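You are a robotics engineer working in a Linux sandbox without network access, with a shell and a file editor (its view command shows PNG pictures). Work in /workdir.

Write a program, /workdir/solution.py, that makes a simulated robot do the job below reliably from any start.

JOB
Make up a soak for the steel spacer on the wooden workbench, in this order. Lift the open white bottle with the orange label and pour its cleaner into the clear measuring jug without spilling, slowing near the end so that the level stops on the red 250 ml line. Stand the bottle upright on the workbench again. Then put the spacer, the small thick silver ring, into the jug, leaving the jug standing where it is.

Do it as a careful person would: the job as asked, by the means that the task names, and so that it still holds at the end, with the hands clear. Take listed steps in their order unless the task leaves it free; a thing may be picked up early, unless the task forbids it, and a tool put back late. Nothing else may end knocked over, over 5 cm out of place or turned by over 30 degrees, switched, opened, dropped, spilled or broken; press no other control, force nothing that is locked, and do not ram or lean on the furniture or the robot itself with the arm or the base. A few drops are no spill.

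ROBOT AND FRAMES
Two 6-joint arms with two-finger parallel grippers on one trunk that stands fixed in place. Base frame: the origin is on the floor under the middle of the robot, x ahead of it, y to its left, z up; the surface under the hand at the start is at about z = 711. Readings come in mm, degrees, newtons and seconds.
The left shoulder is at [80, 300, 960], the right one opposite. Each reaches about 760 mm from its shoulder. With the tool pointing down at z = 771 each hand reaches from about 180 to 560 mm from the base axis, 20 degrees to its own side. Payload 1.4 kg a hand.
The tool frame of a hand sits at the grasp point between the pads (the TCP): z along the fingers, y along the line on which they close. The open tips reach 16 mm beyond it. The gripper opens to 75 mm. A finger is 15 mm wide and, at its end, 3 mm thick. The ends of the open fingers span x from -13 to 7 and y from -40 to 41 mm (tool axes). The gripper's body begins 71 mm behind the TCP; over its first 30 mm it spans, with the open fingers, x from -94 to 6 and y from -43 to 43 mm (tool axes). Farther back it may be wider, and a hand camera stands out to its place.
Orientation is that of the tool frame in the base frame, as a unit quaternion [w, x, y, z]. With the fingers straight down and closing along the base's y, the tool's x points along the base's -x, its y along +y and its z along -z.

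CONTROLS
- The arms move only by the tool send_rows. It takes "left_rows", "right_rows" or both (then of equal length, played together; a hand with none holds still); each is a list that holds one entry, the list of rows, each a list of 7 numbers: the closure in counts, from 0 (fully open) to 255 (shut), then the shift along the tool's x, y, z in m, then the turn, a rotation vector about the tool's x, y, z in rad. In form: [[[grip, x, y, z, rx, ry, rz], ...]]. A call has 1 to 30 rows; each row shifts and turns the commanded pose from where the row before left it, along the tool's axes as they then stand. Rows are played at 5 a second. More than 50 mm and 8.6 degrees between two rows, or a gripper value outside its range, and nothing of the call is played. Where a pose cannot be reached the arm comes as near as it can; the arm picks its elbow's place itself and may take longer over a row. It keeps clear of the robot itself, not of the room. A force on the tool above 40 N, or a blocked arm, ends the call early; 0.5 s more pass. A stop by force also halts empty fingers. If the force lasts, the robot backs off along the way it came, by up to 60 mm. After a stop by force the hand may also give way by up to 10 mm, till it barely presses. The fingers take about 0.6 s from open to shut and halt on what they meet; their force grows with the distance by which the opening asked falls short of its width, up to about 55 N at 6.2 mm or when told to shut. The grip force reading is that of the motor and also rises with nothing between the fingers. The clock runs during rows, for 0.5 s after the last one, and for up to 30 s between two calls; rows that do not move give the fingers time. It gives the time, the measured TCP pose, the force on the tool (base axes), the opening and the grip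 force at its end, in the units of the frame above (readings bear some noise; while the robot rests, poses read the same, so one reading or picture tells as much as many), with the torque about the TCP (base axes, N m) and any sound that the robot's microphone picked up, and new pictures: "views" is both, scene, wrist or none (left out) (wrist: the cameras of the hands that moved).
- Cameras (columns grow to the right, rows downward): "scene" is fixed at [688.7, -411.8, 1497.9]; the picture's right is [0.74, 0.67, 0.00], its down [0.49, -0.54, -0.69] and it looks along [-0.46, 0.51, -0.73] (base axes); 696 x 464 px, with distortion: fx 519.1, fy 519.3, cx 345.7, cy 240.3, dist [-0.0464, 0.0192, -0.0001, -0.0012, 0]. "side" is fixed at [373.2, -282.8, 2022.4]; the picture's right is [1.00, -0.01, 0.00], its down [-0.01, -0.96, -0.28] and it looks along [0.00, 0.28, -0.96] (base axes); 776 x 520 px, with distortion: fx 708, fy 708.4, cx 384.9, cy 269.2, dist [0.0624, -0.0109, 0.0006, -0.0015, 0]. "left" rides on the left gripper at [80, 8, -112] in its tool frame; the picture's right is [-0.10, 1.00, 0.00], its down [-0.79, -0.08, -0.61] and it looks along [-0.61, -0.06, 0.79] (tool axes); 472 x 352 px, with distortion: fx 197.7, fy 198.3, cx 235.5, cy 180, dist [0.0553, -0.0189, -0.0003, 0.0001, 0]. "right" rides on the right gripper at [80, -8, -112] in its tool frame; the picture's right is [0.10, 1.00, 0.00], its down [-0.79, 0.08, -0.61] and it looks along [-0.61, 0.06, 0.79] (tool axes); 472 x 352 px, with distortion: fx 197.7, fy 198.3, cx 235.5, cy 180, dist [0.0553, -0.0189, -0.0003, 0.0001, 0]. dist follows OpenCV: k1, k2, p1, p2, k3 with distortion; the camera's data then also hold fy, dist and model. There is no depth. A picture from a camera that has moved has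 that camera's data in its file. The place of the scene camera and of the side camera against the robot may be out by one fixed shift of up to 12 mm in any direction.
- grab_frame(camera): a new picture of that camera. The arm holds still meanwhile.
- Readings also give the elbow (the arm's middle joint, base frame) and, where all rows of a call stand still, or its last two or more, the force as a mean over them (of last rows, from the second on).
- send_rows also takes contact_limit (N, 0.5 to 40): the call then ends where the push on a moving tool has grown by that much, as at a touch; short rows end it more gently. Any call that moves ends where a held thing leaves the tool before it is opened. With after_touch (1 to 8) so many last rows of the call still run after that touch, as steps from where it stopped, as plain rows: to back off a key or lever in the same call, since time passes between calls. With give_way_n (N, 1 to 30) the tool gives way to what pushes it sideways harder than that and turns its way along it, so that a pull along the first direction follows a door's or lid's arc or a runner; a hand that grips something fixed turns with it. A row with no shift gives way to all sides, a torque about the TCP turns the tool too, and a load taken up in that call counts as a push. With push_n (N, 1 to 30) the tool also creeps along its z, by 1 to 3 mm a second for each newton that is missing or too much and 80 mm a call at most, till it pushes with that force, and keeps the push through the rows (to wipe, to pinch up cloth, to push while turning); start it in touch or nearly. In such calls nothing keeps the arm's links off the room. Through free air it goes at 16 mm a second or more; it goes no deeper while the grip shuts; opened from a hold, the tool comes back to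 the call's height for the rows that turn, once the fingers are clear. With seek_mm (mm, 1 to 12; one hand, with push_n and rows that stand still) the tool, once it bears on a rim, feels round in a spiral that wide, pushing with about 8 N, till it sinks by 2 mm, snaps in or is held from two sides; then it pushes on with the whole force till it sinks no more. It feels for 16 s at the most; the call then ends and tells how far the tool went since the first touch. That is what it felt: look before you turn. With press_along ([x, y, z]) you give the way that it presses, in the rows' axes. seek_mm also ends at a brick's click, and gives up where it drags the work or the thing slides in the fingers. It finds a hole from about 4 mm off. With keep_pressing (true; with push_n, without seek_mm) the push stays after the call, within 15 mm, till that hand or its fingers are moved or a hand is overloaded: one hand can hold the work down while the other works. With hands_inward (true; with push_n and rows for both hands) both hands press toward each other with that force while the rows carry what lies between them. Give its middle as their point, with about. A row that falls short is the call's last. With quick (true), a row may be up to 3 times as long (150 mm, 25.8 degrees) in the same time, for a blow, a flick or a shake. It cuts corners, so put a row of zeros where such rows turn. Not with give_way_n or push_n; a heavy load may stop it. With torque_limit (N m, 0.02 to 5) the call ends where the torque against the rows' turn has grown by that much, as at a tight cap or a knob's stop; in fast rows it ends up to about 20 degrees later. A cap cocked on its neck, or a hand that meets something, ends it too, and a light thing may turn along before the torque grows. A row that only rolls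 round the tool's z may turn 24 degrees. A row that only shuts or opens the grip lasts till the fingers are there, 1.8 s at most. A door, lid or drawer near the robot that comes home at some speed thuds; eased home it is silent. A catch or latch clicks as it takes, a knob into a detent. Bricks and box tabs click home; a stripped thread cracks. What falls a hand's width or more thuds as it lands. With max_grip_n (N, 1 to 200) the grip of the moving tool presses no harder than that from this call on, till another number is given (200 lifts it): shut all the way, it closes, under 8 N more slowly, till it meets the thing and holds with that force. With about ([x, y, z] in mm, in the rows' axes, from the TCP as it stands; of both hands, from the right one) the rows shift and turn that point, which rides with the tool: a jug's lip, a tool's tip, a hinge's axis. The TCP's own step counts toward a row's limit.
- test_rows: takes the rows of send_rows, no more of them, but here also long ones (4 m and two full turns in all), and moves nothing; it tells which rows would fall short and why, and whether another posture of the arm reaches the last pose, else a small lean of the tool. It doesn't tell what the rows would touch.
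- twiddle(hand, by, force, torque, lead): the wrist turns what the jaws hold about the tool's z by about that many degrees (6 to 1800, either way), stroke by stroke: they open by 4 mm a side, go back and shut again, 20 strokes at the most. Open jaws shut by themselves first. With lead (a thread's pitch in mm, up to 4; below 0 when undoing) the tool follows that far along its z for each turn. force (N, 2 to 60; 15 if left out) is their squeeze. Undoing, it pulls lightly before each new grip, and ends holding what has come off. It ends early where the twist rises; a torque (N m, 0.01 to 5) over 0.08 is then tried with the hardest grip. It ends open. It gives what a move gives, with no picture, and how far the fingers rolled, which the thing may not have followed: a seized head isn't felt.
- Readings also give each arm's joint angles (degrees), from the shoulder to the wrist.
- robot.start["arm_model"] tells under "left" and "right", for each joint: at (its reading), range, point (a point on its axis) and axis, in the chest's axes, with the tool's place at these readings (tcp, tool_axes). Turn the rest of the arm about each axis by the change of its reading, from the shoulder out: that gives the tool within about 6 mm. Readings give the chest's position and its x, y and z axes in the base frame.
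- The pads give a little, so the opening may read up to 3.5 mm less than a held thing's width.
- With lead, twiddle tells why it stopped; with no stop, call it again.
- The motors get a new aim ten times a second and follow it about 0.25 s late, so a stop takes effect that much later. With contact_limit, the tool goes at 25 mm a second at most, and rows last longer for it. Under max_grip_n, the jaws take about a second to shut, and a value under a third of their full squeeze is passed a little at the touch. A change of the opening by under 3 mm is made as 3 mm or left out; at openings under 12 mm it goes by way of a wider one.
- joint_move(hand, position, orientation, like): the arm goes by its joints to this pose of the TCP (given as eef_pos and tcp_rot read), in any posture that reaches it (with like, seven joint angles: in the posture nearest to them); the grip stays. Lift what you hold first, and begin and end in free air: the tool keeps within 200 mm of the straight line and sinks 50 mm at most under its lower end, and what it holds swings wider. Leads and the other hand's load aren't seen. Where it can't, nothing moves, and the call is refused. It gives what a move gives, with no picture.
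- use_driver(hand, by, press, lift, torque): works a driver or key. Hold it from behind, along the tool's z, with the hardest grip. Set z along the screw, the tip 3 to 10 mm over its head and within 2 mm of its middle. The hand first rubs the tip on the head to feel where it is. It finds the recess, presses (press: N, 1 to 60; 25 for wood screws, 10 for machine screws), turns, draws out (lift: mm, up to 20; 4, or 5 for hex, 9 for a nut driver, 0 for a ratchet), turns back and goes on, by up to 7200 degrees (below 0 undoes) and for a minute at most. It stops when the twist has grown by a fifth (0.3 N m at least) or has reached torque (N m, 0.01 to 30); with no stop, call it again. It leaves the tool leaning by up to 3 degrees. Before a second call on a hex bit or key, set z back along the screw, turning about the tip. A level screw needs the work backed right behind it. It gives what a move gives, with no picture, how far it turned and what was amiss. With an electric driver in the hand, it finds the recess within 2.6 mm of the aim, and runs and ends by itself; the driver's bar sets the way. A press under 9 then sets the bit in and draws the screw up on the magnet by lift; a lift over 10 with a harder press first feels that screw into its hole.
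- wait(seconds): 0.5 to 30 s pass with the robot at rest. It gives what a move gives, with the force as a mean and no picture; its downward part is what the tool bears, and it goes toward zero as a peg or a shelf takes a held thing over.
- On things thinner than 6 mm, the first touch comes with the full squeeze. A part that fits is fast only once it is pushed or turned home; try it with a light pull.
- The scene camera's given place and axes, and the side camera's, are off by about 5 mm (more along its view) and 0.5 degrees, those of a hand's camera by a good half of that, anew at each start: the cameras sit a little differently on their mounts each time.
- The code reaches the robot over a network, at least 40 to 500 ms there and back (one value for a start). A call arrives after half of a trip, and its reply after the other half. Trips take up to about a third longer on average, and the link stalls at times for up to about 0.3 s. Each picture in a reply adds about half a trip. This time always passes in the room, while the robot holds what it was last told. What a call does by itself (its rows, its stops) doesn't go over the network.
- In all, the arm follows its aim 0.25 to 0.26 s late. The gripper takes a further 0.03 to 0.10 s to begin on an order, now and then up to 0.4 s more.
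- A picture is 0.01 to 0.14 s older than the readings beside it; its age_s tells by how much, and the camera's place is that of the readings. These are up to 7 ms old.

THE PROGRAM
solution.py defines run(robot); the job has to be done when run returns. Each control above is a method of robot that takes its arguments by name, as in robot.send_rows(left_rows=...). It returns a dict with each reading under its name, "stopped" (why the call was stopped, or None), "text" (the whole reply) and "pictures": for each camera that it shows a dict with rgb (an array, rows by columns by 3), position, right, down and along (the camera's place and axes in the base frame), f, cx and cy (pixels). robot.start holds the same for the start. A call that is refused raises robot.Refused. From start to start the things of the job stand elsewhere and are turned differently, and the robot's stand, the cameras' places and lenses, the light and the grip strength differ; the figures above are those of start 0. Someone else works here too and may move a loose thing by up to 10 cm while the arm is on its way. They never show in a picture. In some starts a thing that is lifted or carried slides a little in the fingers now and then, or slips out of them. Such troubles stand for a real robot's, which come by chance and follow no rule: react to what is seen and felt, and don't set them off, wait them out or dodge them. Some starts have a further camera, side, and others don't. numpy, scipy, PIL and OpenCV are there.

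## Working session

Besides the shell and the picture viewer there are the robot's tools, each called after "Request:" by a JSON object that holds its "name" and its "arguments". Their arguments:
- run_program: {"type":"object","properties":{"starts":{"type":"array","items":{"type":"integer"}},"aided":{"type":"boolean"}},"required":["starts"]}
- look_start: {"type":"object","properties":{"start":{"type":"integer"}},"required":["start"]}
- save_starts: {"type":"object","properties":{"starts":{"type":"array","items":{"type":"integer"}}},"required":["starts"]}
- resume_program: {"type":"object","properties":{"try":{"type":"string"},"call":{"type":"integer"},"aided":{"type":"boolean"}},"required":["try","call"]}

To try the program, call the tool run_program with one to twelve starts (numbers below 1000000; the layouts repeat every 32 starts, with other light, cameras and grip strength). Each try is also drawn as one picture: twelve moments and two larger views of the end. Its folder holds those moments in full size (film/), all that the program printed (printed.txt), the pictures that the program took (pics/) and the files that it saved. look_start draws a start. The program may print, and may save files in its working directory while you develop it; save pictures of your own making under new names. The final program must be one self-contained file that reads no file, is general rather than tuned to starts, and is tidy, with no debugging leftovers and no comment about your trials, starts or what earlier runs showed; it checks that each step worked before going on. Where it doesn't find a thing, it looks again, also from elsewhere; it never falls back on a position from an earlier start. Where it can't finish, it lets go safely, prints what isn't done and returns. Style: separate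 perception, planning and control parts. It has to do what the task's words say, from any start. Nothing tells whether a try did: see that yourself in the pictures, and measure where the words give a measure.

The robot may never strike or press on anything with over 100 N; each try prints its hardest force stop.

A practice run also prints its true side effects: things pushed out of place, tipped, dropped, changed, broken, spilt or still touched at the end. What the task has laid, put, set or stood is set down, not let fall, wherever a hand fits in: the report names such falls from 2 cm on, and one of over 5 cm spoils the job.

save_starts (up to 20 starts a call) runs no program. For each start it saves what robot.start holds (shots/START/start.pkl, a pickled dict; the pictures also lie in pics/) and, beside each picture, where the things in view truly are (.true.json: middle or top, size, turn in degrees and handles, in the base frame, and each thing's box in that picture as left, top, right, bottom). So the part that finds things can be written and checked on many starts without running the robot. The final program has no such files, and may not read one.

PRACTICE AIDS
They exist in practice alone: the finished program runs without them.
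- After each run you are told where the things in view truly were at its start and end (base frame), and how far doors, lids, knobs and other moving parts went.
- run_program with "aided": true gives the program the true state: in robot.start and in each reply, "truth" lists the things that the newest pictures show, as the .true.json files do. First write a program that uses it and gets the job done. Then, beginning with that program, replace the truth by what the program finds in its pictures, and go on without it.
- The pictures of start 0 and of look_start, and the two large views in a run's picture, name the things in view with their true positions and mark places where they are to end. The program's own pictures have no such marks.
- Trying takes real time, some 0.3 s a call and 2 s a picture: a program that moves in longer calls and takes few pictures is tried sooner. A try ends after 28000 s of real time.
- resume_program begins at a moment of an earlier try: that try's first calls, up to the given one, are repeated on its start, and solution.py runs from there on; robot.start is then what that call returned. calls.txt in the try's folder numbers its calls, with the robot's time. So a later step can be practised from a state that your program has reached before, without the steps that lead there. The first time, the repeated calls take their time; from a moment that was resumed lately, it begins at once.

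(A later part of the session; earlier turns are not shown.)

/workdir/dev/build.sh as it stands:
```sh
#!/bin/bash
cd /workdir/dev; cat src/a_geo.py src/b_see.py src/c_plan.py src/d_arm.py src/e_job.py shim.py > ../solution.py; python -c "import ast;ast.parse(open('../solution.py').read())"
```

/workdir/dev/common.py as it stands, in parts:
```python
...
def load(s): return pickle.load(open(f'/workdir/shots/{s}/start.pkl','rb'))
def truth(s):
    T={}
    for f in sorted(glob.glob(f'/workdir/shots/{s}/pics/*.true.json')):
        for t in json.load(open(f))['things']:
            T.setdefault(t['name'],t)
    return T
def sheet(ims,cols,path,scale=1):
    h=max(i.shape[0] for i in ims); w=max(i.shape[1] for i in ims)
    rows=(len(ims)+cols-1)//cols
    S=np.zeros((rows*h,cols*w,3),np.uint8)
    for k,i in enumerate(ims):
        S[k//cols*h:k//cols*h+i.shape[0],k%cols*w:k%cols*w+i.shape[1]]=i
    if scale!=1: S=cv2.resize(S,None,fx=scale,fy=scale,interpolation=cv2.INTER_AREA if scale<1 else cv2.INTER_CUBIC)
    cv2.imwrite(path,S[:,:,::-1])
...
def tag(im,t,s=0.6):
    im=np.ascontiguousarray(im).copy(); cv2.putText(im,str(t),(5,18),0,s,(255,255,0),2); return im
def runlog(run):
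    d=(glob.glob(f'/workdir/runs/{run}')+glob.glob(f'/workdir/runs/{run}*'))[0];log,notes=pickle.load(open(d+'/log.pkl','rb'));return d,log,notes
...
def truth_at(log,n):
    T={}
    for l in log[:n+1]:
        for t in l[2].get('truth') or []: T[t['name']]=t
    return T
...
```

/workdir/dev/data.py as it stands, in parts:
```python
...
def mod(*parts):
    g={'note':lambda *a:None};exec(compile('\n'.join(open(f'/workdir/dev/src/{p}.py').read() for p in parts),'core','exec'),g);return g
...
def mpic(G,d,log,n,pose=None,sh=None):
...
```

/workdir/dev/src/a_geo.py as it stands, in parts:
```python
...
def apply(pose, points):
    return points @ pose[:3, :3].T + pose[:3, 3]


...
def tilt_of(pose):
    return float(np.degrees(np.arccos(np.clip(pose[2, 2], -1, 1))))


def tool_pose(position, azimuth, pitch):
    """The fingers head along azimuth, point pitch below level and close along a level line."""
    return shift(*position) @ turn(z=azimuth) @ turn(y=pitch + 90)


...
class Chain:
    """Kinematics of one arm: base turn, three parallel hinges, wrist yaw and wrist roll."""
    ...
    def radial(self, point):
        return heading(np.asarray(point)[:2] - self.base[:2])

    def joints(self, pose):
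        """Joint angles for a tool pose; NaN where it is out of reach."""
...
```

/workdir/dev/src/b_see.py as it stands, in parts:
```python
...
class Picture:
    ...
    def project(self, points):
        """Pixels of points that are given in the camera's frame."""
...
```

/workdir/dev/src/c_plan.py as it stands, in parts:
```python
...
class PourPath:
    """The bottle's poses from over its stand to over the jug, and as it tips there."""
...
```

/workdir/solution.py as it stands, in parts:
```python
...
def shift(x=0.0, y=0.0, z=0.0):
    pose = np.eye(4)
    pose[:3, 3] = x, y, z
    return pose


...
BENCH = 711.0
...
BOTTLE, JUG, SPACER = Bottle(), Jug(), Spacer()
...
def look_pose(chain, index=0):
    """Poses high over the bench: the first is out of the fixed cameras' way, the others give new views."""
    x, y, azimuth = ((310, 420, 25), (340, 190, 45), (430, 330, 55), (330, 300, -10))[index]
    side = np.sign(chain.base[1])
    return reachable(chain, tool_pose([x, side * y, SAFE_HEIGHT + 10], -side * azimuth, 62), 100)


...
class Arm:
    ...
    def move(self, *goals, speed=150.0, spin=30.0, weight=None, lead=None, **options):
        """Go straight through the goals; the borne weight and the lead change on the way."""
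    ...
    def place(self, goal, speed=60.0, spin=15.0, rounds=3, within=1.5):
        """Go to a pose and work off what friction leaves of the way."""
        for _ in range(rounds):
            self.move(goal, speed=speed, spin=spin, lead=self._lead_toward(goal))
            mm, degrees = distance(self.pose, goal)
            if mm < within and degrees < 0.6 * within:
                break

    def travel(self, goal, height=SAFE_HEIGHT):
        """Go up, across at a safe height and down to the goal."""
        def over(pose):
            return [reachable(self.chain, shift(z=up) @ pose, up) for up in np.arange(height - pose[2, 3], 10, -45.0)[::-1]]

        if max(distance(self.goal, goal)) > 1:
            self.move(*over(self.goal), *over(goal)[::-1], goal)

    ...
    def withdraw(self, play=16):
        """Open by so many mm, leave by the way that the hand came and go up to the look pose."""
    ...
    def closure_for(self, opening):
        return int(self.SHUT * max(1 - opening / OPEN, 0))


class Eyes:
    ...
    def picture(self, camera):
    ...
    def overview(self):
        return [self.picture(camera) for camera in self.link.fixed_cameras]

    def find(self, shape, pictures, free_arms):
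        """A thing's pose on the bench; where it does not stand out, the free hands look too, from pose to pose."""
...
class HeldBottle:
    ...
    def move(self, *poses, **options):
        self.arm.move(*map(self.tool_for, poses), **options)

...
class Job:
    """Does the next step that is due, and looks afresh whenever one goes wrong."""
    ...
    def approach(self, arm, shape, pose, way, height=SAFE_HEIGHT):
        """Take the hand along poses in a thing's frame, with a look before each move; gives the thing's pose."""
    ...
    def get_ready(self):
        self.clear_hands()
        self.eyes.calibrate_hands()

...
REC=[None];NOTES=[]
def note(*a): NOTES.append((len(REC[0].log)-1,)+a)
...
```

View /workdir/v/a.png

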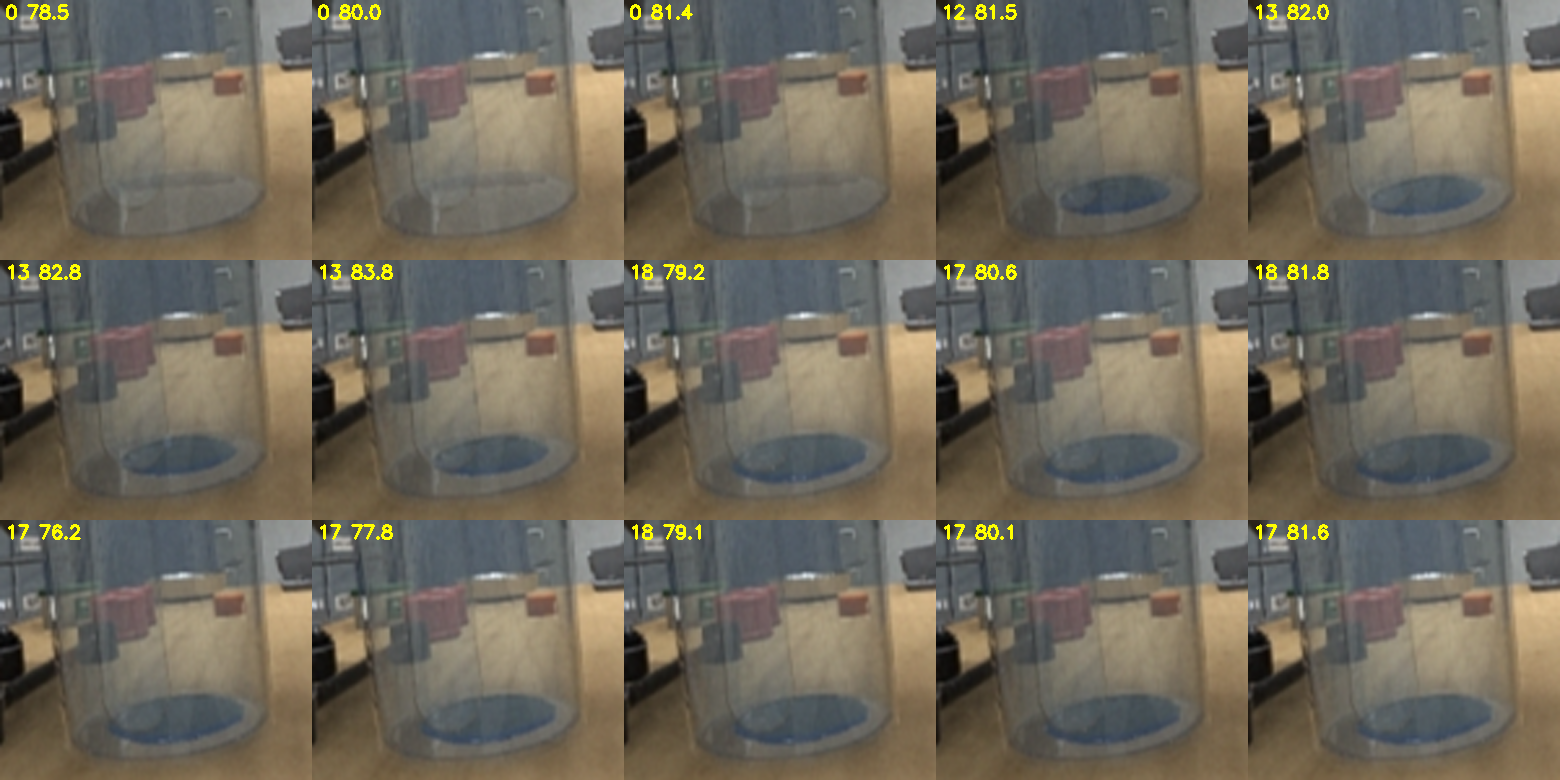

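```bash
cd /workdir/dev; cat > t30.py <<'E'
from data import *;G=mod('a_geo','b_see','c_plan');globals().update(G)
d,log,notes=runlog('019_start30');ims=[]
for n in [i for i,l in enumerate(log) if l[0]=='grab_frame' and (246<i<249 or 275<i<302)]:
    p=mpic(G,d,log,n);q=apply(inv(p.pose),np.array([528,167 if n>250 else 188,728.]));c=p.project(q)
    if q[2]<50 or not(0<c[0]<p.size[0] and 0<c[1]<p.size[1]): continue
    im=cv2.getRectSubPix(p.rgb,(70,70),tuple(map(float,c)))
    ims.append(tag(cv2.resize(im,None,fx=3.6,fy=3.6,interpolation=cv2.INTER_CUBIC),f'{n} {p.cam}'))
sheet(ims,6,'/workdir/v/a.png')
E
python t30.py; python - <<'E'
import sys;sys.path.insert(0,'/workdir/dev')
from data import *;G=mod('a_geo','b_see','c_plan');globals().update(G)
for d in sorted(glob.glob('/workdir/runs/01[789]_*')):
    log,notes=pickle.load(open(d+'/log.pkl','rb'))
    H=[n for n in notes if n[1]=='held']
    print(d.split('/')[-1],' '.join('%.0f:%.0f/%+.1f'%(tilt_of(n[4]),norm((n[2]@PourPath.LIP-n[4]@PourPath.LIP)[:2,3]),tilt_of(n[2])-tilt_of(n[4])) for n in H))
E
```

```text
017_start11 42:7/+0.5 42:1/-0.1 61:1/+0.4 81:1/+0.8 3:4/+0.2 0:2/-0.0
017_start12 41:19/-1.5 42:2/+0.2 62:4/+1.5 81:2/+0.7 3:10/-0.6 0:2/-0.0
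017_start13 41:14/+1.3 42:4/-0.2 61:4/+0.2 62:1/-0.1 81:1/+1.6 3:9/+0.4 0:5/+0.4
017_start14 41:18/+1.8 42:4/+0.3 62:8/-1.1 62:2/-0.5 81:4/+0.6 2:12/-1.8 0:10/+0.4
017_start15 
017_start4 41:6/-0.1 62:1/-0.5 62:1/+0.0 82:1/-0.2 2:9/-1.6 0:1/-0.0
017_start8 41:22/-2.3 42:3/+1.2 61:3/+0.1 62:4/-0.5 82:6/+3.9 3:8/+0.8 1:3/-0.1
017_start9 42:25/+3.4 42:6/+0.7 42:3/-0.3 62:4/+0.8 82:3/-0.1 5:17/-2.6 0:2/+1.5
018_start15 42:14/-0.8 42:3/-0.1 62:2/-0.3 62:2/+0.0 81:2/-0.1 3:13/-1.9 0:2/-0.0
018_start16 41:4/+0.7 61:0/+0.6 63:2/-0.4 81:3/+0.5 3:3/-0.8 0:1/+0.1
018_start17 41:7/+1.5 62:4/+0.2 81:3/+0.7 5:4/-0.0 0:2/+1.6
018_start18 42:11/-1.4 42:2/-0.2 62:3/+0.7 62:3/+0.5 80:3/-0.9 81:1/-0.0 3:1/-0.8 0:2/+0.4
018_start19 42:5/+0.6 62:1/-0.0 82:3/+0.8 81:2/-0.5 4:4/-1.0 1:3/+0.1
018_start20 42:12/-1.7 42:2/+0.0 62:1/-0.3 62:0/-0.2 82:1/-0.2 4:2/-1.5 0:1/+3.4
018_start21 42:11/+2.6 42:4/+0.3 62:6/-0.7 81:0/+0.5 2:5/+0.6 0:2/+0.7
018_start22 41:40/-0.1 42:4/+0.5 61:2/+0.2 81:0/+0.5 4:6/+0.3 1:3/-0.5
018_start23 41:4/-1.2 61:13/-5.3 62:6/+4.7 62:6/+1.7 80:4/-0.2 82:1/+0.0 2:2/-1.0 1:4/+0.1 0:3/+2.0
018_start24 42:8/+1.0 62:2/-0.0 82:3/-0.0 8:2/-0.3 0:3/+0.7
019_start19 42:4/+1.2 62:2/+0.3 81:2/-0.6 82:1/+1.5 4:4/-0.4 0:2/-0.0
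019_start21 41:10/+2.4 42:3/+0.0 61:7/-0.4 82:1/+0.5 2:4/-0.6 0:2/+0.1
019_start27 41:27/-1.0 42:2/+0.6 61:2/-1.4 62:1/+0.2 82:2/+0.9 81:1/+1.0 6:10/-1.1 1:2/+0.3
019_start28 42:21/-0.7 42:2/+0.2 62:2/-0.1 81:1/-0.3 4:7/-0.6 0:1/+0.3
019_start29 41:6/+0.5 61:0/+0.1 63:1/-0.1 82:2/-0.3 3:6/-0.9 0:1/+0.1
019_start30 41:6/+0.1 62:2/-0.1 82:3/-0.2 2:6/-1.2 0:2/+0.3
019_start31 41:31/+0.8 42:4/+0.5 62:5/+0.2 81:1/+0.4 2:5/+0.1 1:2/+0.3
019_start33 41:7/-0.4 42:1/-0.2 62:1/-0.3 82:2/+1.7 81:4/+0.3 2:3/+0.2
019_start34 42:5/-1.2 62:6/-0.2 63:1/+0.2 81:3/-1.6 82:4/+2.0 42:11/-2.0 42:1/-0.2 62:2/-0.6 81:6/-0.4 81:1/+0.9 3:4/+0.3 1:2/+0.9
019_start35 42:3/+0.8 42:2/+0.3 61:3/-0.2 63:2/+0.7 80:3/-0.0 2:1/-0.0 0:0/+0.5
```

View /workdir/v/a.png

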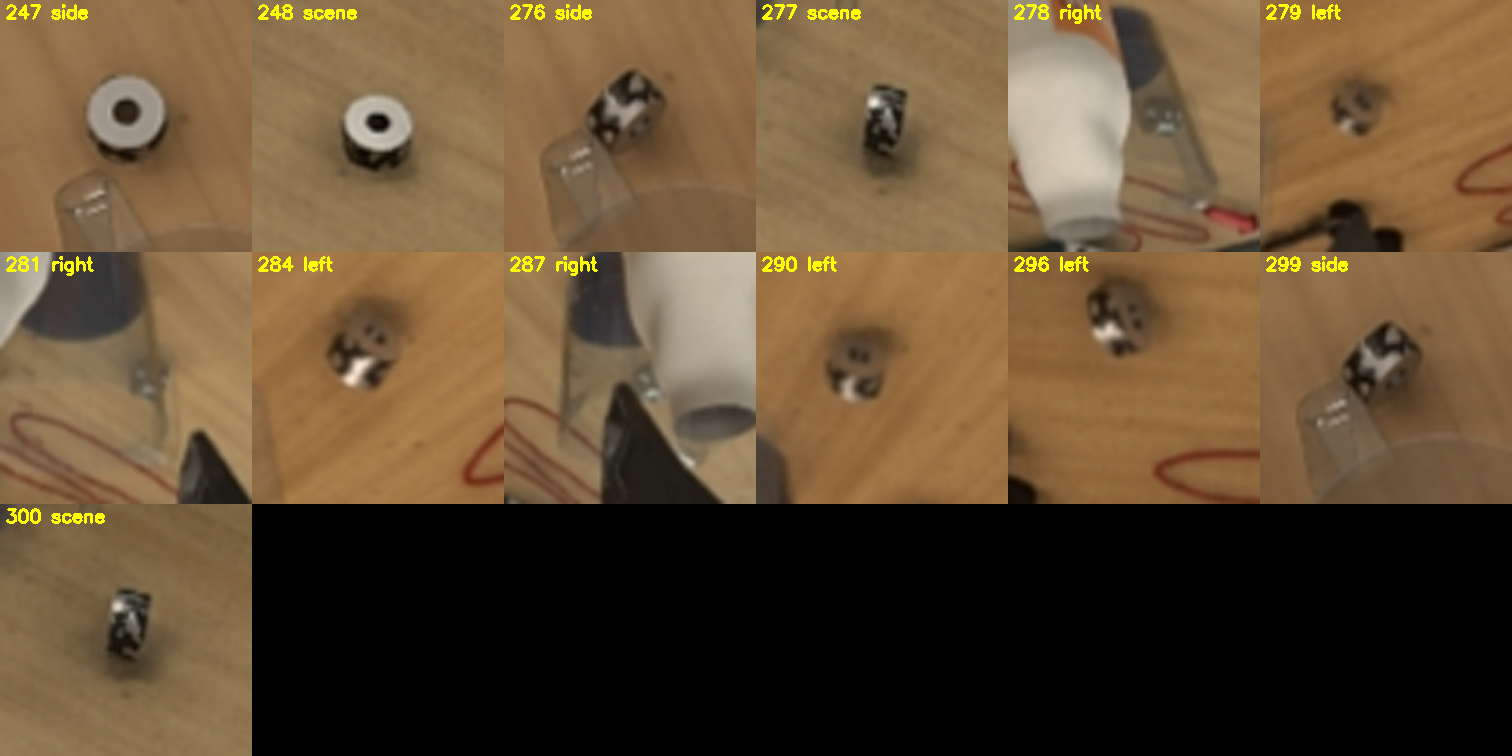

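```bash
cd /workdir/dev; cat exp.py | head -40; python - <<'E'
from data import *;G=mod('a_geo','b_see','c_plan');globals().update(G)
ch=Chain('left')
for p in([330,250,735],[400,220,735],[470,220,735]):
    for pitch in(100,110,118,126):
        print(p,pitch,ch.joints(tool_pose(p,ch.radial(p),pitch)))
E
```

```text
from data import *
d,log,notes=runlog('012_start4')
step=np.sum(log[131][1]['right_rows'][0],0)[1:]
open('../solution.py','w').write(f'''
import numpy as np
S=np.array({step.tolist()})
def run(robot):
    def tip(k,n=1): robot.send_rows(right_rows=[[[255,*map(float,S*k/n)]]*n])
    def pic(): robot.grab_frame(camera="left")
    def wait(s): robot.wait(seconds=s)
    {sys.argv[1]}
    for i in range(4): tip(-4)
''')
[330, 250, 735] 100 [-10.5  42.  111.4  36.5   0.    0. ]
[330, 250, 735] 110 [-10.5  50.6  99.5  50.    0.    0. ]
[330, 250, 735] 118 [-10.5  57.9  89.4  60.6   0.    0. ]
[330, 250, 735] 126 [-10.5  65.8  78.9  71.3   0.    0. ]
[400, 220, 735] 100 [-13.2  53.9  86.9  49.2   0.    0. ]
[400, 220, 735] 110 [-13.2  63.9  71.   65.1   0.    0. ]
[400, 220, 735] 118 [-13.2  73.6  55.6  78.8  -0.   -0. ]
[400, 220, 735] 126 [-13.2  87.2  32.6  96.2  -0.    0. ]
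[470, 220, 735] 100 [-11.   69.4  55.1  65.5  -0.   -0. ]
[470, 220, 735] 110 [nan nan nan nan nan nan]
[470, 220, 735] 118 [nan nan nan nan nan nan]
[470, 220, 735] 126 [nan nan nan nan nan nan]
```

```bash
cd /workdir/dev; cat > x_roll.py <<'E'

def stand_on_rim(job, azimuth):
    arm=job.left;job.get_ready();pictures=job.eyes.overview()
    job.jug=job.eyes.find(JUG,pictures,[]);job.bottle=job.eyes.find(BOTTLE,pictures,[]);sp=job.eyes.find(SPACER,pictures,[])
    grip=tool_pose(sp[:3,3]+[0,0,18],arm.chain.radial(sp[:3,3])-20,48)
    arm.closure=arm.closure_for(62)
    job.approach(arm,SPACER,sp,[inv(sp)@shift(z=up)@grip for up in(110,55,22,0)]);arm.grip(255);arm.way_out=None
    arm.move(shift(z=40)@arm.goal,speed=60)
    x=375 if REC[0].truth['wooden workbench']['top'][0]<680 else 392
    goal=tool_pose([x,270,BENCH+27],azimuth,121)
    arm.move(tool_pose([x,270,BENCH+60],azimuth,70),shift(z=30)@goal,speed=80);arm.place(goal)
    arm.grip(arm.closure_for(60));arm.move(shift(z=40)@arm.goal,speed=50);arm.move(tool_pose([x,270,BENCH+120],0,70));arm.withdraw()
def _run(robot):
    job=Job(robot);arm=job.left
    rng=np.random.default_rng(int(abs(robot.start['left_eef_pos'][0]*10+robot.start['right_eef_pos'][1]*1000)))
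    stand_on_rim(job,rng.uniform(-25,5))
    job.eyes.overview();t=REC[0].truth['thick steel spacer'];print(t)
    c=np.array(t['centre']);sp=shift(*c[:2],BENCH)
    for i in range(4): arm.travel(look_pose(arm.chain,i));note('data',job.eyes.picture('left').pose)
    arm.closure=arm.closure_for(62)
    for az in(-70,-35,rng.uniform(-10,50)):
        grip=tool_pose(sp[:3,3]+[0,0,22],az,65)
        arm.travel(shift(z=110)@grip,BENCH+100)
        for up in(110,55,30): arm.place(shift(z=up)@grip);note('data',job.eyes.picture('left').pose)
    arm.place(grip);arm.grip(255);print(az,arm.opening);job.eyes.overview();print(REC[0].truth['thick steel spacer'])
    arm.move(shift(z=30)@arm.goal,speed=50);job.eyes.overview();print(arm.opening,REC[0].truth['thick steel spacer'])
    arm.move(shift(z=-30)@arm.goal,speed=50);arm.withdraw()
E
./build.sh; cat x_roll.py >> ../solution.py; python -c "
from data import *
print(truth(0)['wooden workbench'])"
```

```text
{'name': 'wooden workbench', 'top': [610.0, -87.0, 711.0], 'size': [1405.0, 700.0], 'yaw': -90.0}
```

Request:
{"name": "run_program", "arguments": {"starts": [0,48,55,59,60], "aided": true}}

```text
start 0: the program ran to its end; ended at 87 s after 82 calls; force stops 0; side effects: none; picture: runs/020_start0/film.png
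truly, at the start (base frame, mm): bath cleaner bottle middle [382.0, -142.0, 835.0], turned 149.0 degrees; measuring jug middle [417.0, 23.0, 783.0], turned 179.0 degrees; wooden workbench top [610.0, -87.0, 711.0], turned -90.0 degrees; thick steel spacer middle [435.0, 157.0, 720.0], turned -100.0 degrees; lid middle [450.0, -380.0, 723.0], turned -90.0 degrees; red bar bush middle [560.0, -260.0, 733.0], turned -90.0 degrees; red bar bush middle [570.0, -350.0, 733.0], turned -90.0 degrees; two-core probe lead middle [618.0, 343.0, 714.0]; red test probe middle [550.0, 503.0, 722.0], turned 90.0 degrees; short end link nut middle [615.0, -110.0, 759.0], turned 90.0 degrees; long end link nut middle [550.0, 45.0, 759.0], turned -90.0 degrees; grease tub lid middle [680.0, -430.0, 760.0], turned -90.0 degrees; long end link middle [550.0, -56.0, 742.0], turned -90.0 degrees; grease tub middle [680.0, -430.0, 736.0], turned -90.0 degrees; test supply power key middle [705.0, 424.0, 738.0], slid to -0.0 (shut 0.0, open 2.0); short end link middle [615.0, -34.0, 742.0], turned 90.0 degrees
truly, at the end (base frame, mm): bath cleaner bottle middle [382.0, -142.0, 835.0], turned 149.0 degrees; measuring jug middle [417.0, 23.0, 783.0], turned 179.0 degrees; wooden workbench top [610.0, -87.0, 711.0], turned -90.0 degrees; thick steel spacer middle [378.0, 285.0, 728.0], turned -159.0 degrees; lid middle [450.0, -380.0, 723.0], turned -90.0 degrees; red test probe middle [550.0, 503.0, 722.0], turned 90.0 degrees; red bar bush middle [570.0, -350.0, 733.0], turned -90.0 degrees; red bar bush middle [560.0, -260.0, 733.0], turned -90.0 degrees; steel parts dish middle [540.0, -620.0, 732.0], turned -90.0 degrees; two-core probe lead middle [618.0, 343.0, 714.0]
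truly, parts that move: test supply power key slides from 0 (shut) to 2 (open) mm: -0 at the start, -0 to -0 on the way, -0 at the end; parts scale tare button slides from 0 (shut) to 2 (open) mm: -0 at the start, -0 to -0 on the way, -0 at the end; vice jaw slides from 0 (shut) to 80 (open) mm: 0 at the start, 0 to 0 on the way, 0 at the end; vice screw bar turns from 0 (shut) to 200 (open) degrees: 0 at the start, 0 to 0 on the way, 0 at the end
{'name': 'thick steel spacer', 'centre': [378.0, 281.0, 728.0], 'size': [34.0, 34.0, 18.0], 'yaw': -113.0, 'tilt': 90, 'foot_top_z': [709.0, 747.0]}
21.30894153573234 17.9
{'name': 'thick steel spacer', 'centre': [380.0, 284.0, 728.0], 'size': [34.0, 34.0, 18.0], 'yaw': -160.0, 'tilt': 93, 'foot_top_z': [708.0, 748.0]}
17.9 {'name': 'thick steel spacer', 'centre': [374.0, 285.0, 752.0], 'size': [34.0, 34.0, 18.0], 'yaw': -159.0, 'tilt': 94, 'foot_top_z': [733.0, 772.0]}

start 48: the program ran to its end; ended at 99 s after 79 calls; force stops 0; side effects: none; picture: runs/020_start48/film.png
truly, at the start (base frame, mm): bath cleaner bottle middle [371.0, -299.0, 835.0], turned 98.0 degrees; measuring jug middle [445.0, -47.0, 783.0], turned -120.0 degrees; wooden workbench top [660.0, -87.0, 711.0], turned -90.0 degrees; thick steel spacer middle [466.0, 312.0, 720.0], turned 76.0 degrees; lid middle [500.0, -380.0, 723.0], turned -90.0 degrees; red bar bush middle [610.0, -260.0, 733.0], turned -90.0 degrees; red bar bush middle [620.0, -350.0, 733.0], turned -90.0 degrees; short end link nut middle [665.0, -110.0, 759.0], turned 90.0 degrees; grease tub lid middle [730.0, -430.0, 760.0], turned -90.0 degrees; grease tub middle [730.0, -430.0, 736.0], turned -90.0 degrees; long end link middle [600.0, -56.0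, 742.0], turned -90.0 degrees; two-core probe lead middle [668.0, 343.0, 714.0]; red test probe middle [600.0, 503.0, 722.0], turned 90.0 degrees; short end link middle [665.0, -34.0, 742.0], turned 90.0 degrees; parts bath run key middle [789.0, -178.0, 741.0], slid to -0.0 (shut 0.0, open 2.0); long end link nut middle [600.0, 45.0, 759.0], turned -90.0 degrees
truly, at the end (base frame, mm): bath cleaner bottle middle [371.0, -299.0, 835.0], turned 98.0 degrees; measuring jug middle [445.0, -47.0, 783.0], turned -120.0 degrees; wooden workbench top [660.0, -87.0, 711.0], turned -90.0 degrees; thick steel spacer middle [358.0, 252.0, 728.0], turned 16.0 degrees; two-core probe lead middle [668.0, 343.0, 714.0]; long end link nut middle [600.0, 45.0, 759.0], turned -90.0 degrees; red test probe middle [600.0, 503.0, 722.0], turned 90.0 degrees; vice jaw middle [310.0, -670.0, 781.0], slid to 0.0 (shut 0.0, open 80.0); lid middle [500.0, -380.0, 723.0], turned -90.0 degrees; vice screw bar middle [235.0, -670.0, 757.0], turned to 0.0 degrees (shut 0.0, open 200.0); long end link middle [600.0, -56.0, 742.0], turned -90.0 degrees; test supply power key middle [755.0, 424.0, 738.0], slid to -0.0 (shut 0.0, open 2.0); parts scale tare button middle [764.0, 115.0, 730.0], slid to -0.0 (shut 0.0, open 2.0); red bar bush middle [620.0, -350.0, 733.0], turned -90.0 degrees; short end link middle [665.0, -34.0, 742.0], turned 90.0 degrees; red bar bush middle [610.0, -260.0, 733.0], turned -90.0 degrees
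truly, parts that move: parts bath run key slides from 0 (shut) to 2 (open) mm: -0 at the start, -0 to -0 on the way, -0 at the end; vice jaw slides from 0 (shut) to 80 (open) mm: 0 at the start, 0 to 0 on the way, 0 at the end; vice screw bar turns from 0 (shut) to 200 (open) degrees: 0 at the start, 0 to 0 on the way, 0 at the end; test supply power key slides from 0 (shut) to 2 (open) mm: -0 at the start, -0 to -0 on the way, -0 at the end; parts scale tare button slides from 0 (shut) to 2 (open) mm: -0 at the start, -0 to -0 on the way, -0 at the end
{'name': 'thick steel spacer', 'centre': [370.0, 261.0, 728.0], 'size': [34.0, 34.0, 18.0], 'yaw': 93.0, 'tilt': 90, 'foot_top_z': [705.0, 751.0]}
39.169333773347276 17.7
{'name': 'thick steel spacer', 'centre': [366.0, 254.0, 728.0], 'size': [34.0, 34.0, 18.0], 'yaw': 44.0, 'tilt': 89, 'foot_top_z': [704.0, 752.0]}
Traceback (most recent call last):
  File "solution.py", line 1593, in run
    try: _run(r)
         ~~~~^^^
  File "solution.py", line 1621, in _run
    arm.move(shift(z=30)@arm.goal,speed=50);job.eyes.overview();print(arm.opening,REC[0].truth['thick steel spacer'])
    ~~~~~~~~^^^^^^^^^^^^^^^^^^^^^^^^^^^^^^^
  File "solution.py", line 1134, in move
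    self._play(commands, **options)
    ~~~~~~~~~~^^^^^^^^^^^^^^^^^^^^^
  File "solution.py", line 1115, in _play
    raise Trouble(f"a move ended early ({stopped})")
<run_path>.Trouble: a move ended early (stopped in row 3 (left hand): the held thing left the tool; the commanded pose is now the measured one)

start 55: the program ran to its end; ended at 122 s after 88 calls; force stops 0; side effects: none; picture: runs/020_start55/film.png
truly, at the start (base frame, mm): bath cleaner bottle middle [381.0, -282.0, 835.0], turned 170.0 degrees; measuring jug middle [419.0, 38.0, 783.0], turned -4.0 degrees; wooden workbench top [660.0, -87.0, 711.0], turned -90.0 degrees; thick steel spacer middle [394.0, 242.0, 720.0], turned 29.0 degrees; lid middle [500.0, -380.0, 723.0], turned -90.0 degrees; red bar bush middle [610.0, -260.0, 733.0], turned -90.0 degrees; red bar bush middle [620.0, -350.0, 733.0], turned -90.0 degrees; short end link nut middle [665.0, -110.0, 759.0], turned 90.0 degrees; grease tub lid middle [730.0, -430.0, 760.0], turned -90.0 degrees; grease tub middle [730.0, -430.0, 736.0], turned -90.0 degrees; long end link middle [600.0, -56.0, 742.0], turned -90.0 degrees; two-core probe lead middle [668.0, 343.0, 714.0]; red test probe middle [600.0, 503.0, 722.0], turned 90.0 degrees; short end link middle [665.0, -34.0, 742.0], turned 90.0 degrees; parts bath run key middle [789.0, -178.0, 741.0], slid to -0.0 (shut 0.0, open 2.0); long end link nut middle [600.0, 45.0, 759.0], turned -90.0 degrees
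truly, at the end (base frame, mm): bath cleaner bottle middle [381.0, -282.0, 835.0], turned 170.0 degrees; measuring jug middle [419.0, 38.0, 783.0], turned -4.0 degrees; wooden workbench top [660.0, -87.0, 711.0], turned -90.0 degrees; thick steel spacer middle [365.0, 258.0, 728.0], turned 74.0 degrees; vice jaw middle [310.0, -670.0, 781.0], slid to 0.0 (shut 0.0, open 80.0); lid middle [500.0, -380.0, 723.0], turned -90.0 degrees; vice screw bar middle [235.0, -670.0, 757.0], turned to 0.0 degrees (shut 0.0, open 200.0); red test probe middle [600.0, 503.0, 722.0], turned 90.0 degrees; red bar bush middle [620.0, -350.0, 733.0], turned -90.0 degrees; red bar bush middle [610.0, -260.0, 733.0], turned -90.0 degrees
truly, parts that move: parts bath run key slides from 0 (shut) to 2 (open) mm: -0 at the start, -0 to -0 on the way, -0 at the end; vice jaw slides from 0 (shut) to 80 (open) mm: 0 at the start, 0 to 0 on the way, 0 at the end; vice screw bar turns from 0 (shut) to 200 (open) degrees: 0 at the start, 0 to 0 on the way, 0 at the end; test supply power key slides from 0 (shut) to 2 (open) mm: -0 at the start, -0 to -0 on the way, -0 at the end; parts scale tare button slides from 0 (shut) to 2 (open) mm: -0 at the start, -0 to -0 on the way, -0 at the end
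{'name': 'thick steel spacer', 'centre': [364.0, 259.0, 728.0], 'size': [34.0, 34.0, 18.0], 'yaw': 73.0, 'tilt': 90, 'foot_top_z': [709.0, 748.0]}
-6.406370855170329 36.0
{'name': 'thick steel spacer', 'centre': [364.0, 259.0, 728.0], 'size': [34.0, 34.0, 18.0], 'yaw': 74.0, 'tilt': 90, 'foot_top_z': [708.0, 747.0]}
36.0 {'name': 'thick steel spacer', 'centre': [360.0, 259.0, 752.0], 'size': [34.0, 34.0, 18.0], 'yaw': 73.0, 'tilt': 91, 'foot_top_z': [733.0, 772.0]}

start 59: the program ran to its end; ended at 91 s after 84 calls; force stops 0; side effects: none; picture: runs/020_start59/film.png
truly, at the start (base frame, mm): bath cleaner bottle middle [444.0, -280.0, 835.0], turned -43.0 degrees; measuring jug middle [467.0, 17.0, 783.0], turned -85.0 degrees; wooden workbench top [660.0, -137.0, 711.0], turned -90.0 degrees; thick steel spacer middle [392.0, 230.0, 720.0], turned 22.0 degrees; lid middle [500.0, -430.0, 723.0], turned -90.0 degrees; red test probe middle [600.0, 453.0, 722.0], turned 90.0 degrees; two-core probe lead middle [668.0, 293.0, 714.0]; red bar bush middle [610.0, -310.0, 733.0], turned -90.0 degrees; red bar bush middle [620.0, -400.0, 733.0], turned -90.0 degrees; long end link nut middle [600.0, -5.0, 759.0], turned -90.0 degrees; long end link middle [600.0, -106.0, 742.0], turned -90.0 degrees; test supply power key middle [755.0, 374.0, 738.0], slid to -0.0 (shut 0.0, open 2.0); short end link nut middle [665.0, -160.0, 759.0], turned 90.0 degrees; vice jaw middle [310.0, -720.0, 781.0], slid to 0.0 (shut 0.0, open 80.0); short end link middle [665.0, -84.0, 742.0], turned 90.0 degrees; vice screw bar middle [235.0, -720.0, 757.0], turned to 0.0 degrees (shut 0.0, open 200.0)
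truly, at the end (base frame, mm): bath cleaner bottle middle [444.0, -280.0, 835.0], turned -43.0 degrees; measuring jug middle [467.0, 17.0, 783.0], turned -85.0 degrees; wooden workbench top [660.0, -137.0, 711.0], turned -90.0 degrees; thick steel spacer middle [369.0, 253.0, 728.0], turned 86.0 degrees; lid middle [500.0, -430.0, 723.0], turned -90.0 degrees; vice jaw middle [310.0, -720.0, 781.0], slid to 0.0 (shut 0.0, open 80.0); vice screw bar middle [235.0, -720.0, 757.0], turned to 0.0 degrees (shut 0.0, open 200.0); red test probe middle [600.0, 453.0, 722.0], turned 90.0 degrees; red bar bush middle [620.0, -400.0, 733.0], turned -90.0 degrees; red bar bush middle [610.0, -310.0, 733.0], turned -90.0 degrees
truly, parts that move: test supply power key slides from 0 (shut) to 2 (open) mm: -0 at the start, -0 to -0 on the way, -0 at the end; vice jaw slides from 0 (shut) to 80 (open) mm: 0 at the start, 0 to 0 on the way, 0 at the end; vice screw bar turns from 0 (shut) to 200 (open) degrees: 0 at the start, 0 to 0 on the way, 0 at the end; parts scale tare button slides from 0 (shut) to 2 (open) mm: -0 at the start, -0 to -0 on the way, -0 at the end
{'name': 'thick steel spacer', 'centre': [371.0, 270.0, 728.0], 'size': [34.0, 34.0, 18.0], 'yaw': 86.0, 'tilt': 90, 'foot_top_z': [705.0, 751.0]}
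31.876947858123437 36.5
{'name': 'thick steel spacer', 'centre': [371.0, 270.0, 728.0], 'size': [34.0, 34.0, 18.0], 'yaw': 85.0, 'tilt': 90, 'foot_top_z': [705.0, 751.0]}
36.5 {'name': 'thick steel spacer', 'centre': [365.0, 271.0, 752.0], 'size': [34.0, 34.0, 18.0], 'yaw': 87.0, 'tilt': 92, 'foot_top_z': [729.0, 776.0]}

start 60: the program ran to its end; ended at 33 s after 26 calls; force stops 0; side effects: none; picture: runs/020_start60/film.png
truly, at the start (base frame, mm): bath cleaner bottle middle [432.0, -226.0, 835.0], turned -138.0 degrees; measuring jug middle [470.0, 47.0, 783.0], turned -88.0 degrees; wooden workbench top [660.0, -87.0, 711.0], turned -90.0 degrees; thick steel spacer middle [513.0, 257.0, 720.0], turned 60.0 degrees; lid middle [500.0, -380.0, 723.0], turned -90.0 degrees; two-core probe lead middle [668.0, 343.0, 714.0]; red test probe middle [600.0, 503.0, 722.0], turned 90.0 degrees; red bar bush middle [610.0, -260.0, 733.0], turned -90.0 degrees; long end link nut middle [600.0, 45.0, 759.0], turned -90.0 degrees; red bar bush middle [620.0, -350.0, 733.0], turned -90.0 degrees; vice jaw middle [310.0, -670.0, 781.0], slid to 0.0 (shut 0.0, open 80.0); vice screw bar middle [235.0, -670.0, 757.0], turned to 0.0 degrees (shut 0.0, open 200.0); test supply power key middle [755.0, 424.0, 738.0], slid to -0.0 (shut 0.0, open 2.0); long end link middle [600.0, -56.0, 742.0], turned -90.0 degrees; short end link nut middle [665.0, -110.0, 759.0], turned 90.0 degrees; parts scale tare button middle [764.0, 115.0, 730.0], slid to -0.0 (shut 0.0, open 2.0)
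truly, at the end (base frame, mm): bath cleaner bottle middle [432.0, -226.0, 835.0], turned -138.0 degrees; measuring jug middle [470.0, 47.0, 783.0], turned -88.0 degrees; wooden workbench top [660.0, -87.0, 711.0], turned -90.0 degrees; thick steel spacer middle [507.0, 258.0, 720.0], turned 57.0 degrees; two-core probe lead middle [668.0, 343.0, 714.0]; long end link nut middle [600.0, 45.0, 759.0], turned -90.0 degrees; red test probe middle [600.0, 503.0, 722.0], turned 90.0 degrees; parts scale tare button middle [764.0, 115.0, 730.0], slid to -0.0 (shut 0.0, open 2.0); test supply power key middle [755.0, 424.0, 738.0], slid to -0.0 (shut 0.0, open 2.0); long end link middle [600.0, -56.0, 742.0], turned -90.0 degrees; short end link middle [665.0, -34.0, 742.0], turned 90.0 degrees; vice jaw middle [310.0, -670.0, 781.0], slid to 0.0 (shut 0.0, open 80.0); parts scale middle [850.0, 170.0, 720.0], turned -90.0 degrees; lid middle [500.0, -380.0, 723.0], turned -90.0 degrees; vice screw bar middle [235.0, -670.0, 757.0], turned to 0.0 degrees (shut 0.0, open 200.0); test supply middle [837.0, 460.0, 763.0], turned -90.0 degrees
truly, parts that move: vice jaw slides from 0 (shut) to 80 (open) mm: 0 at the start, 0 to 0 on the way, 0 at the end; vice screw bar turns from 0 (shut) to 200 (open) degrees: 0 at the start, 0 to 0 on the way, 0 at the end; test supply power key slides from 0 (shut) to 2 (open) mm: -0 at the start, -0 to -0 on the way, -0 at the end; parts scale tare button slides from 0 (shut) to 2 (open) mm: -0 at the start, -0 to -0 on the way, -0 at the end
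Traceback (most recent call last):
  File "solution.py", line 1593, in run
    try: _run(r)
         ~~~~^^^
  File "solution.py", line 1611, in _run
    stand_on_rim(job,rng.uniform(-25,5))
    ~~~~~~~~~~~~^^^^^^^^^^^^^^^^^^^^^^^^
  File "solution.py", line 1603, in stand_on_rim
    arm.move(shift(z=40)@arm.goal,speed=60)
    ~~~~~~~~^^^^^^^^^^^^^^^^^^^^^^^^^^^^^^^
  File "solution.py", line 1134, in move
    self._play(commands, **options)
    ~~~~~~~~~~^^^^^^^^^^^^^^^^^^^^^
  File "solution.py", line 1115, in _play
    raise Trouble(f"a move ended early ({stopped})")
<run_path>.Trouble: a move ended early (stopped in row 4 (left hand): the held thing left the tool; the commanded pose is now the measured one)
```

```bash
cd /workdir/dev; ./build.sh; cat > t31.py <<'E'
from data import *;G=mod('a_geo','b_see','c_plan');globals().update(G)
def cases():
    for run in('020_start0','020_start48','020_start55','020_start59'):
        d,log,notes=runlog(run);D=[n for n in notes if n[1]=='data']
        n0=max(i for i,l in enumerate(log) if l[0]=='grab_frame' and i<D[0][0])
        t=truth_at(log,n0)['thick steel spacer']
        yield run,t,[mpic(G,d,log,n) for n in(n0-1,n0)],[mpic(G,d,log,n[0],n[2]) for n in D]
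if __name__=='__main__':
    ims=[]
    for run,t,F,H in cases():
        for p in F+H[4:12]:
            q=apply(inv(p.pose),np.array(t['centre']));c=p.project(q);s=int(max(50,p.focal[0]*70/q[2]))
            im=cv2.getRectSubPix(p.rgb,(s,s),tuple(map(float,c)))
            ims.append(cv2.resize(im,(160,160),interpolation=cv2.INTER_CUBIC))
    sheet(ims,10,'/workdir/v/a.png')
E
python t31.py
```

```text
(no output)
```

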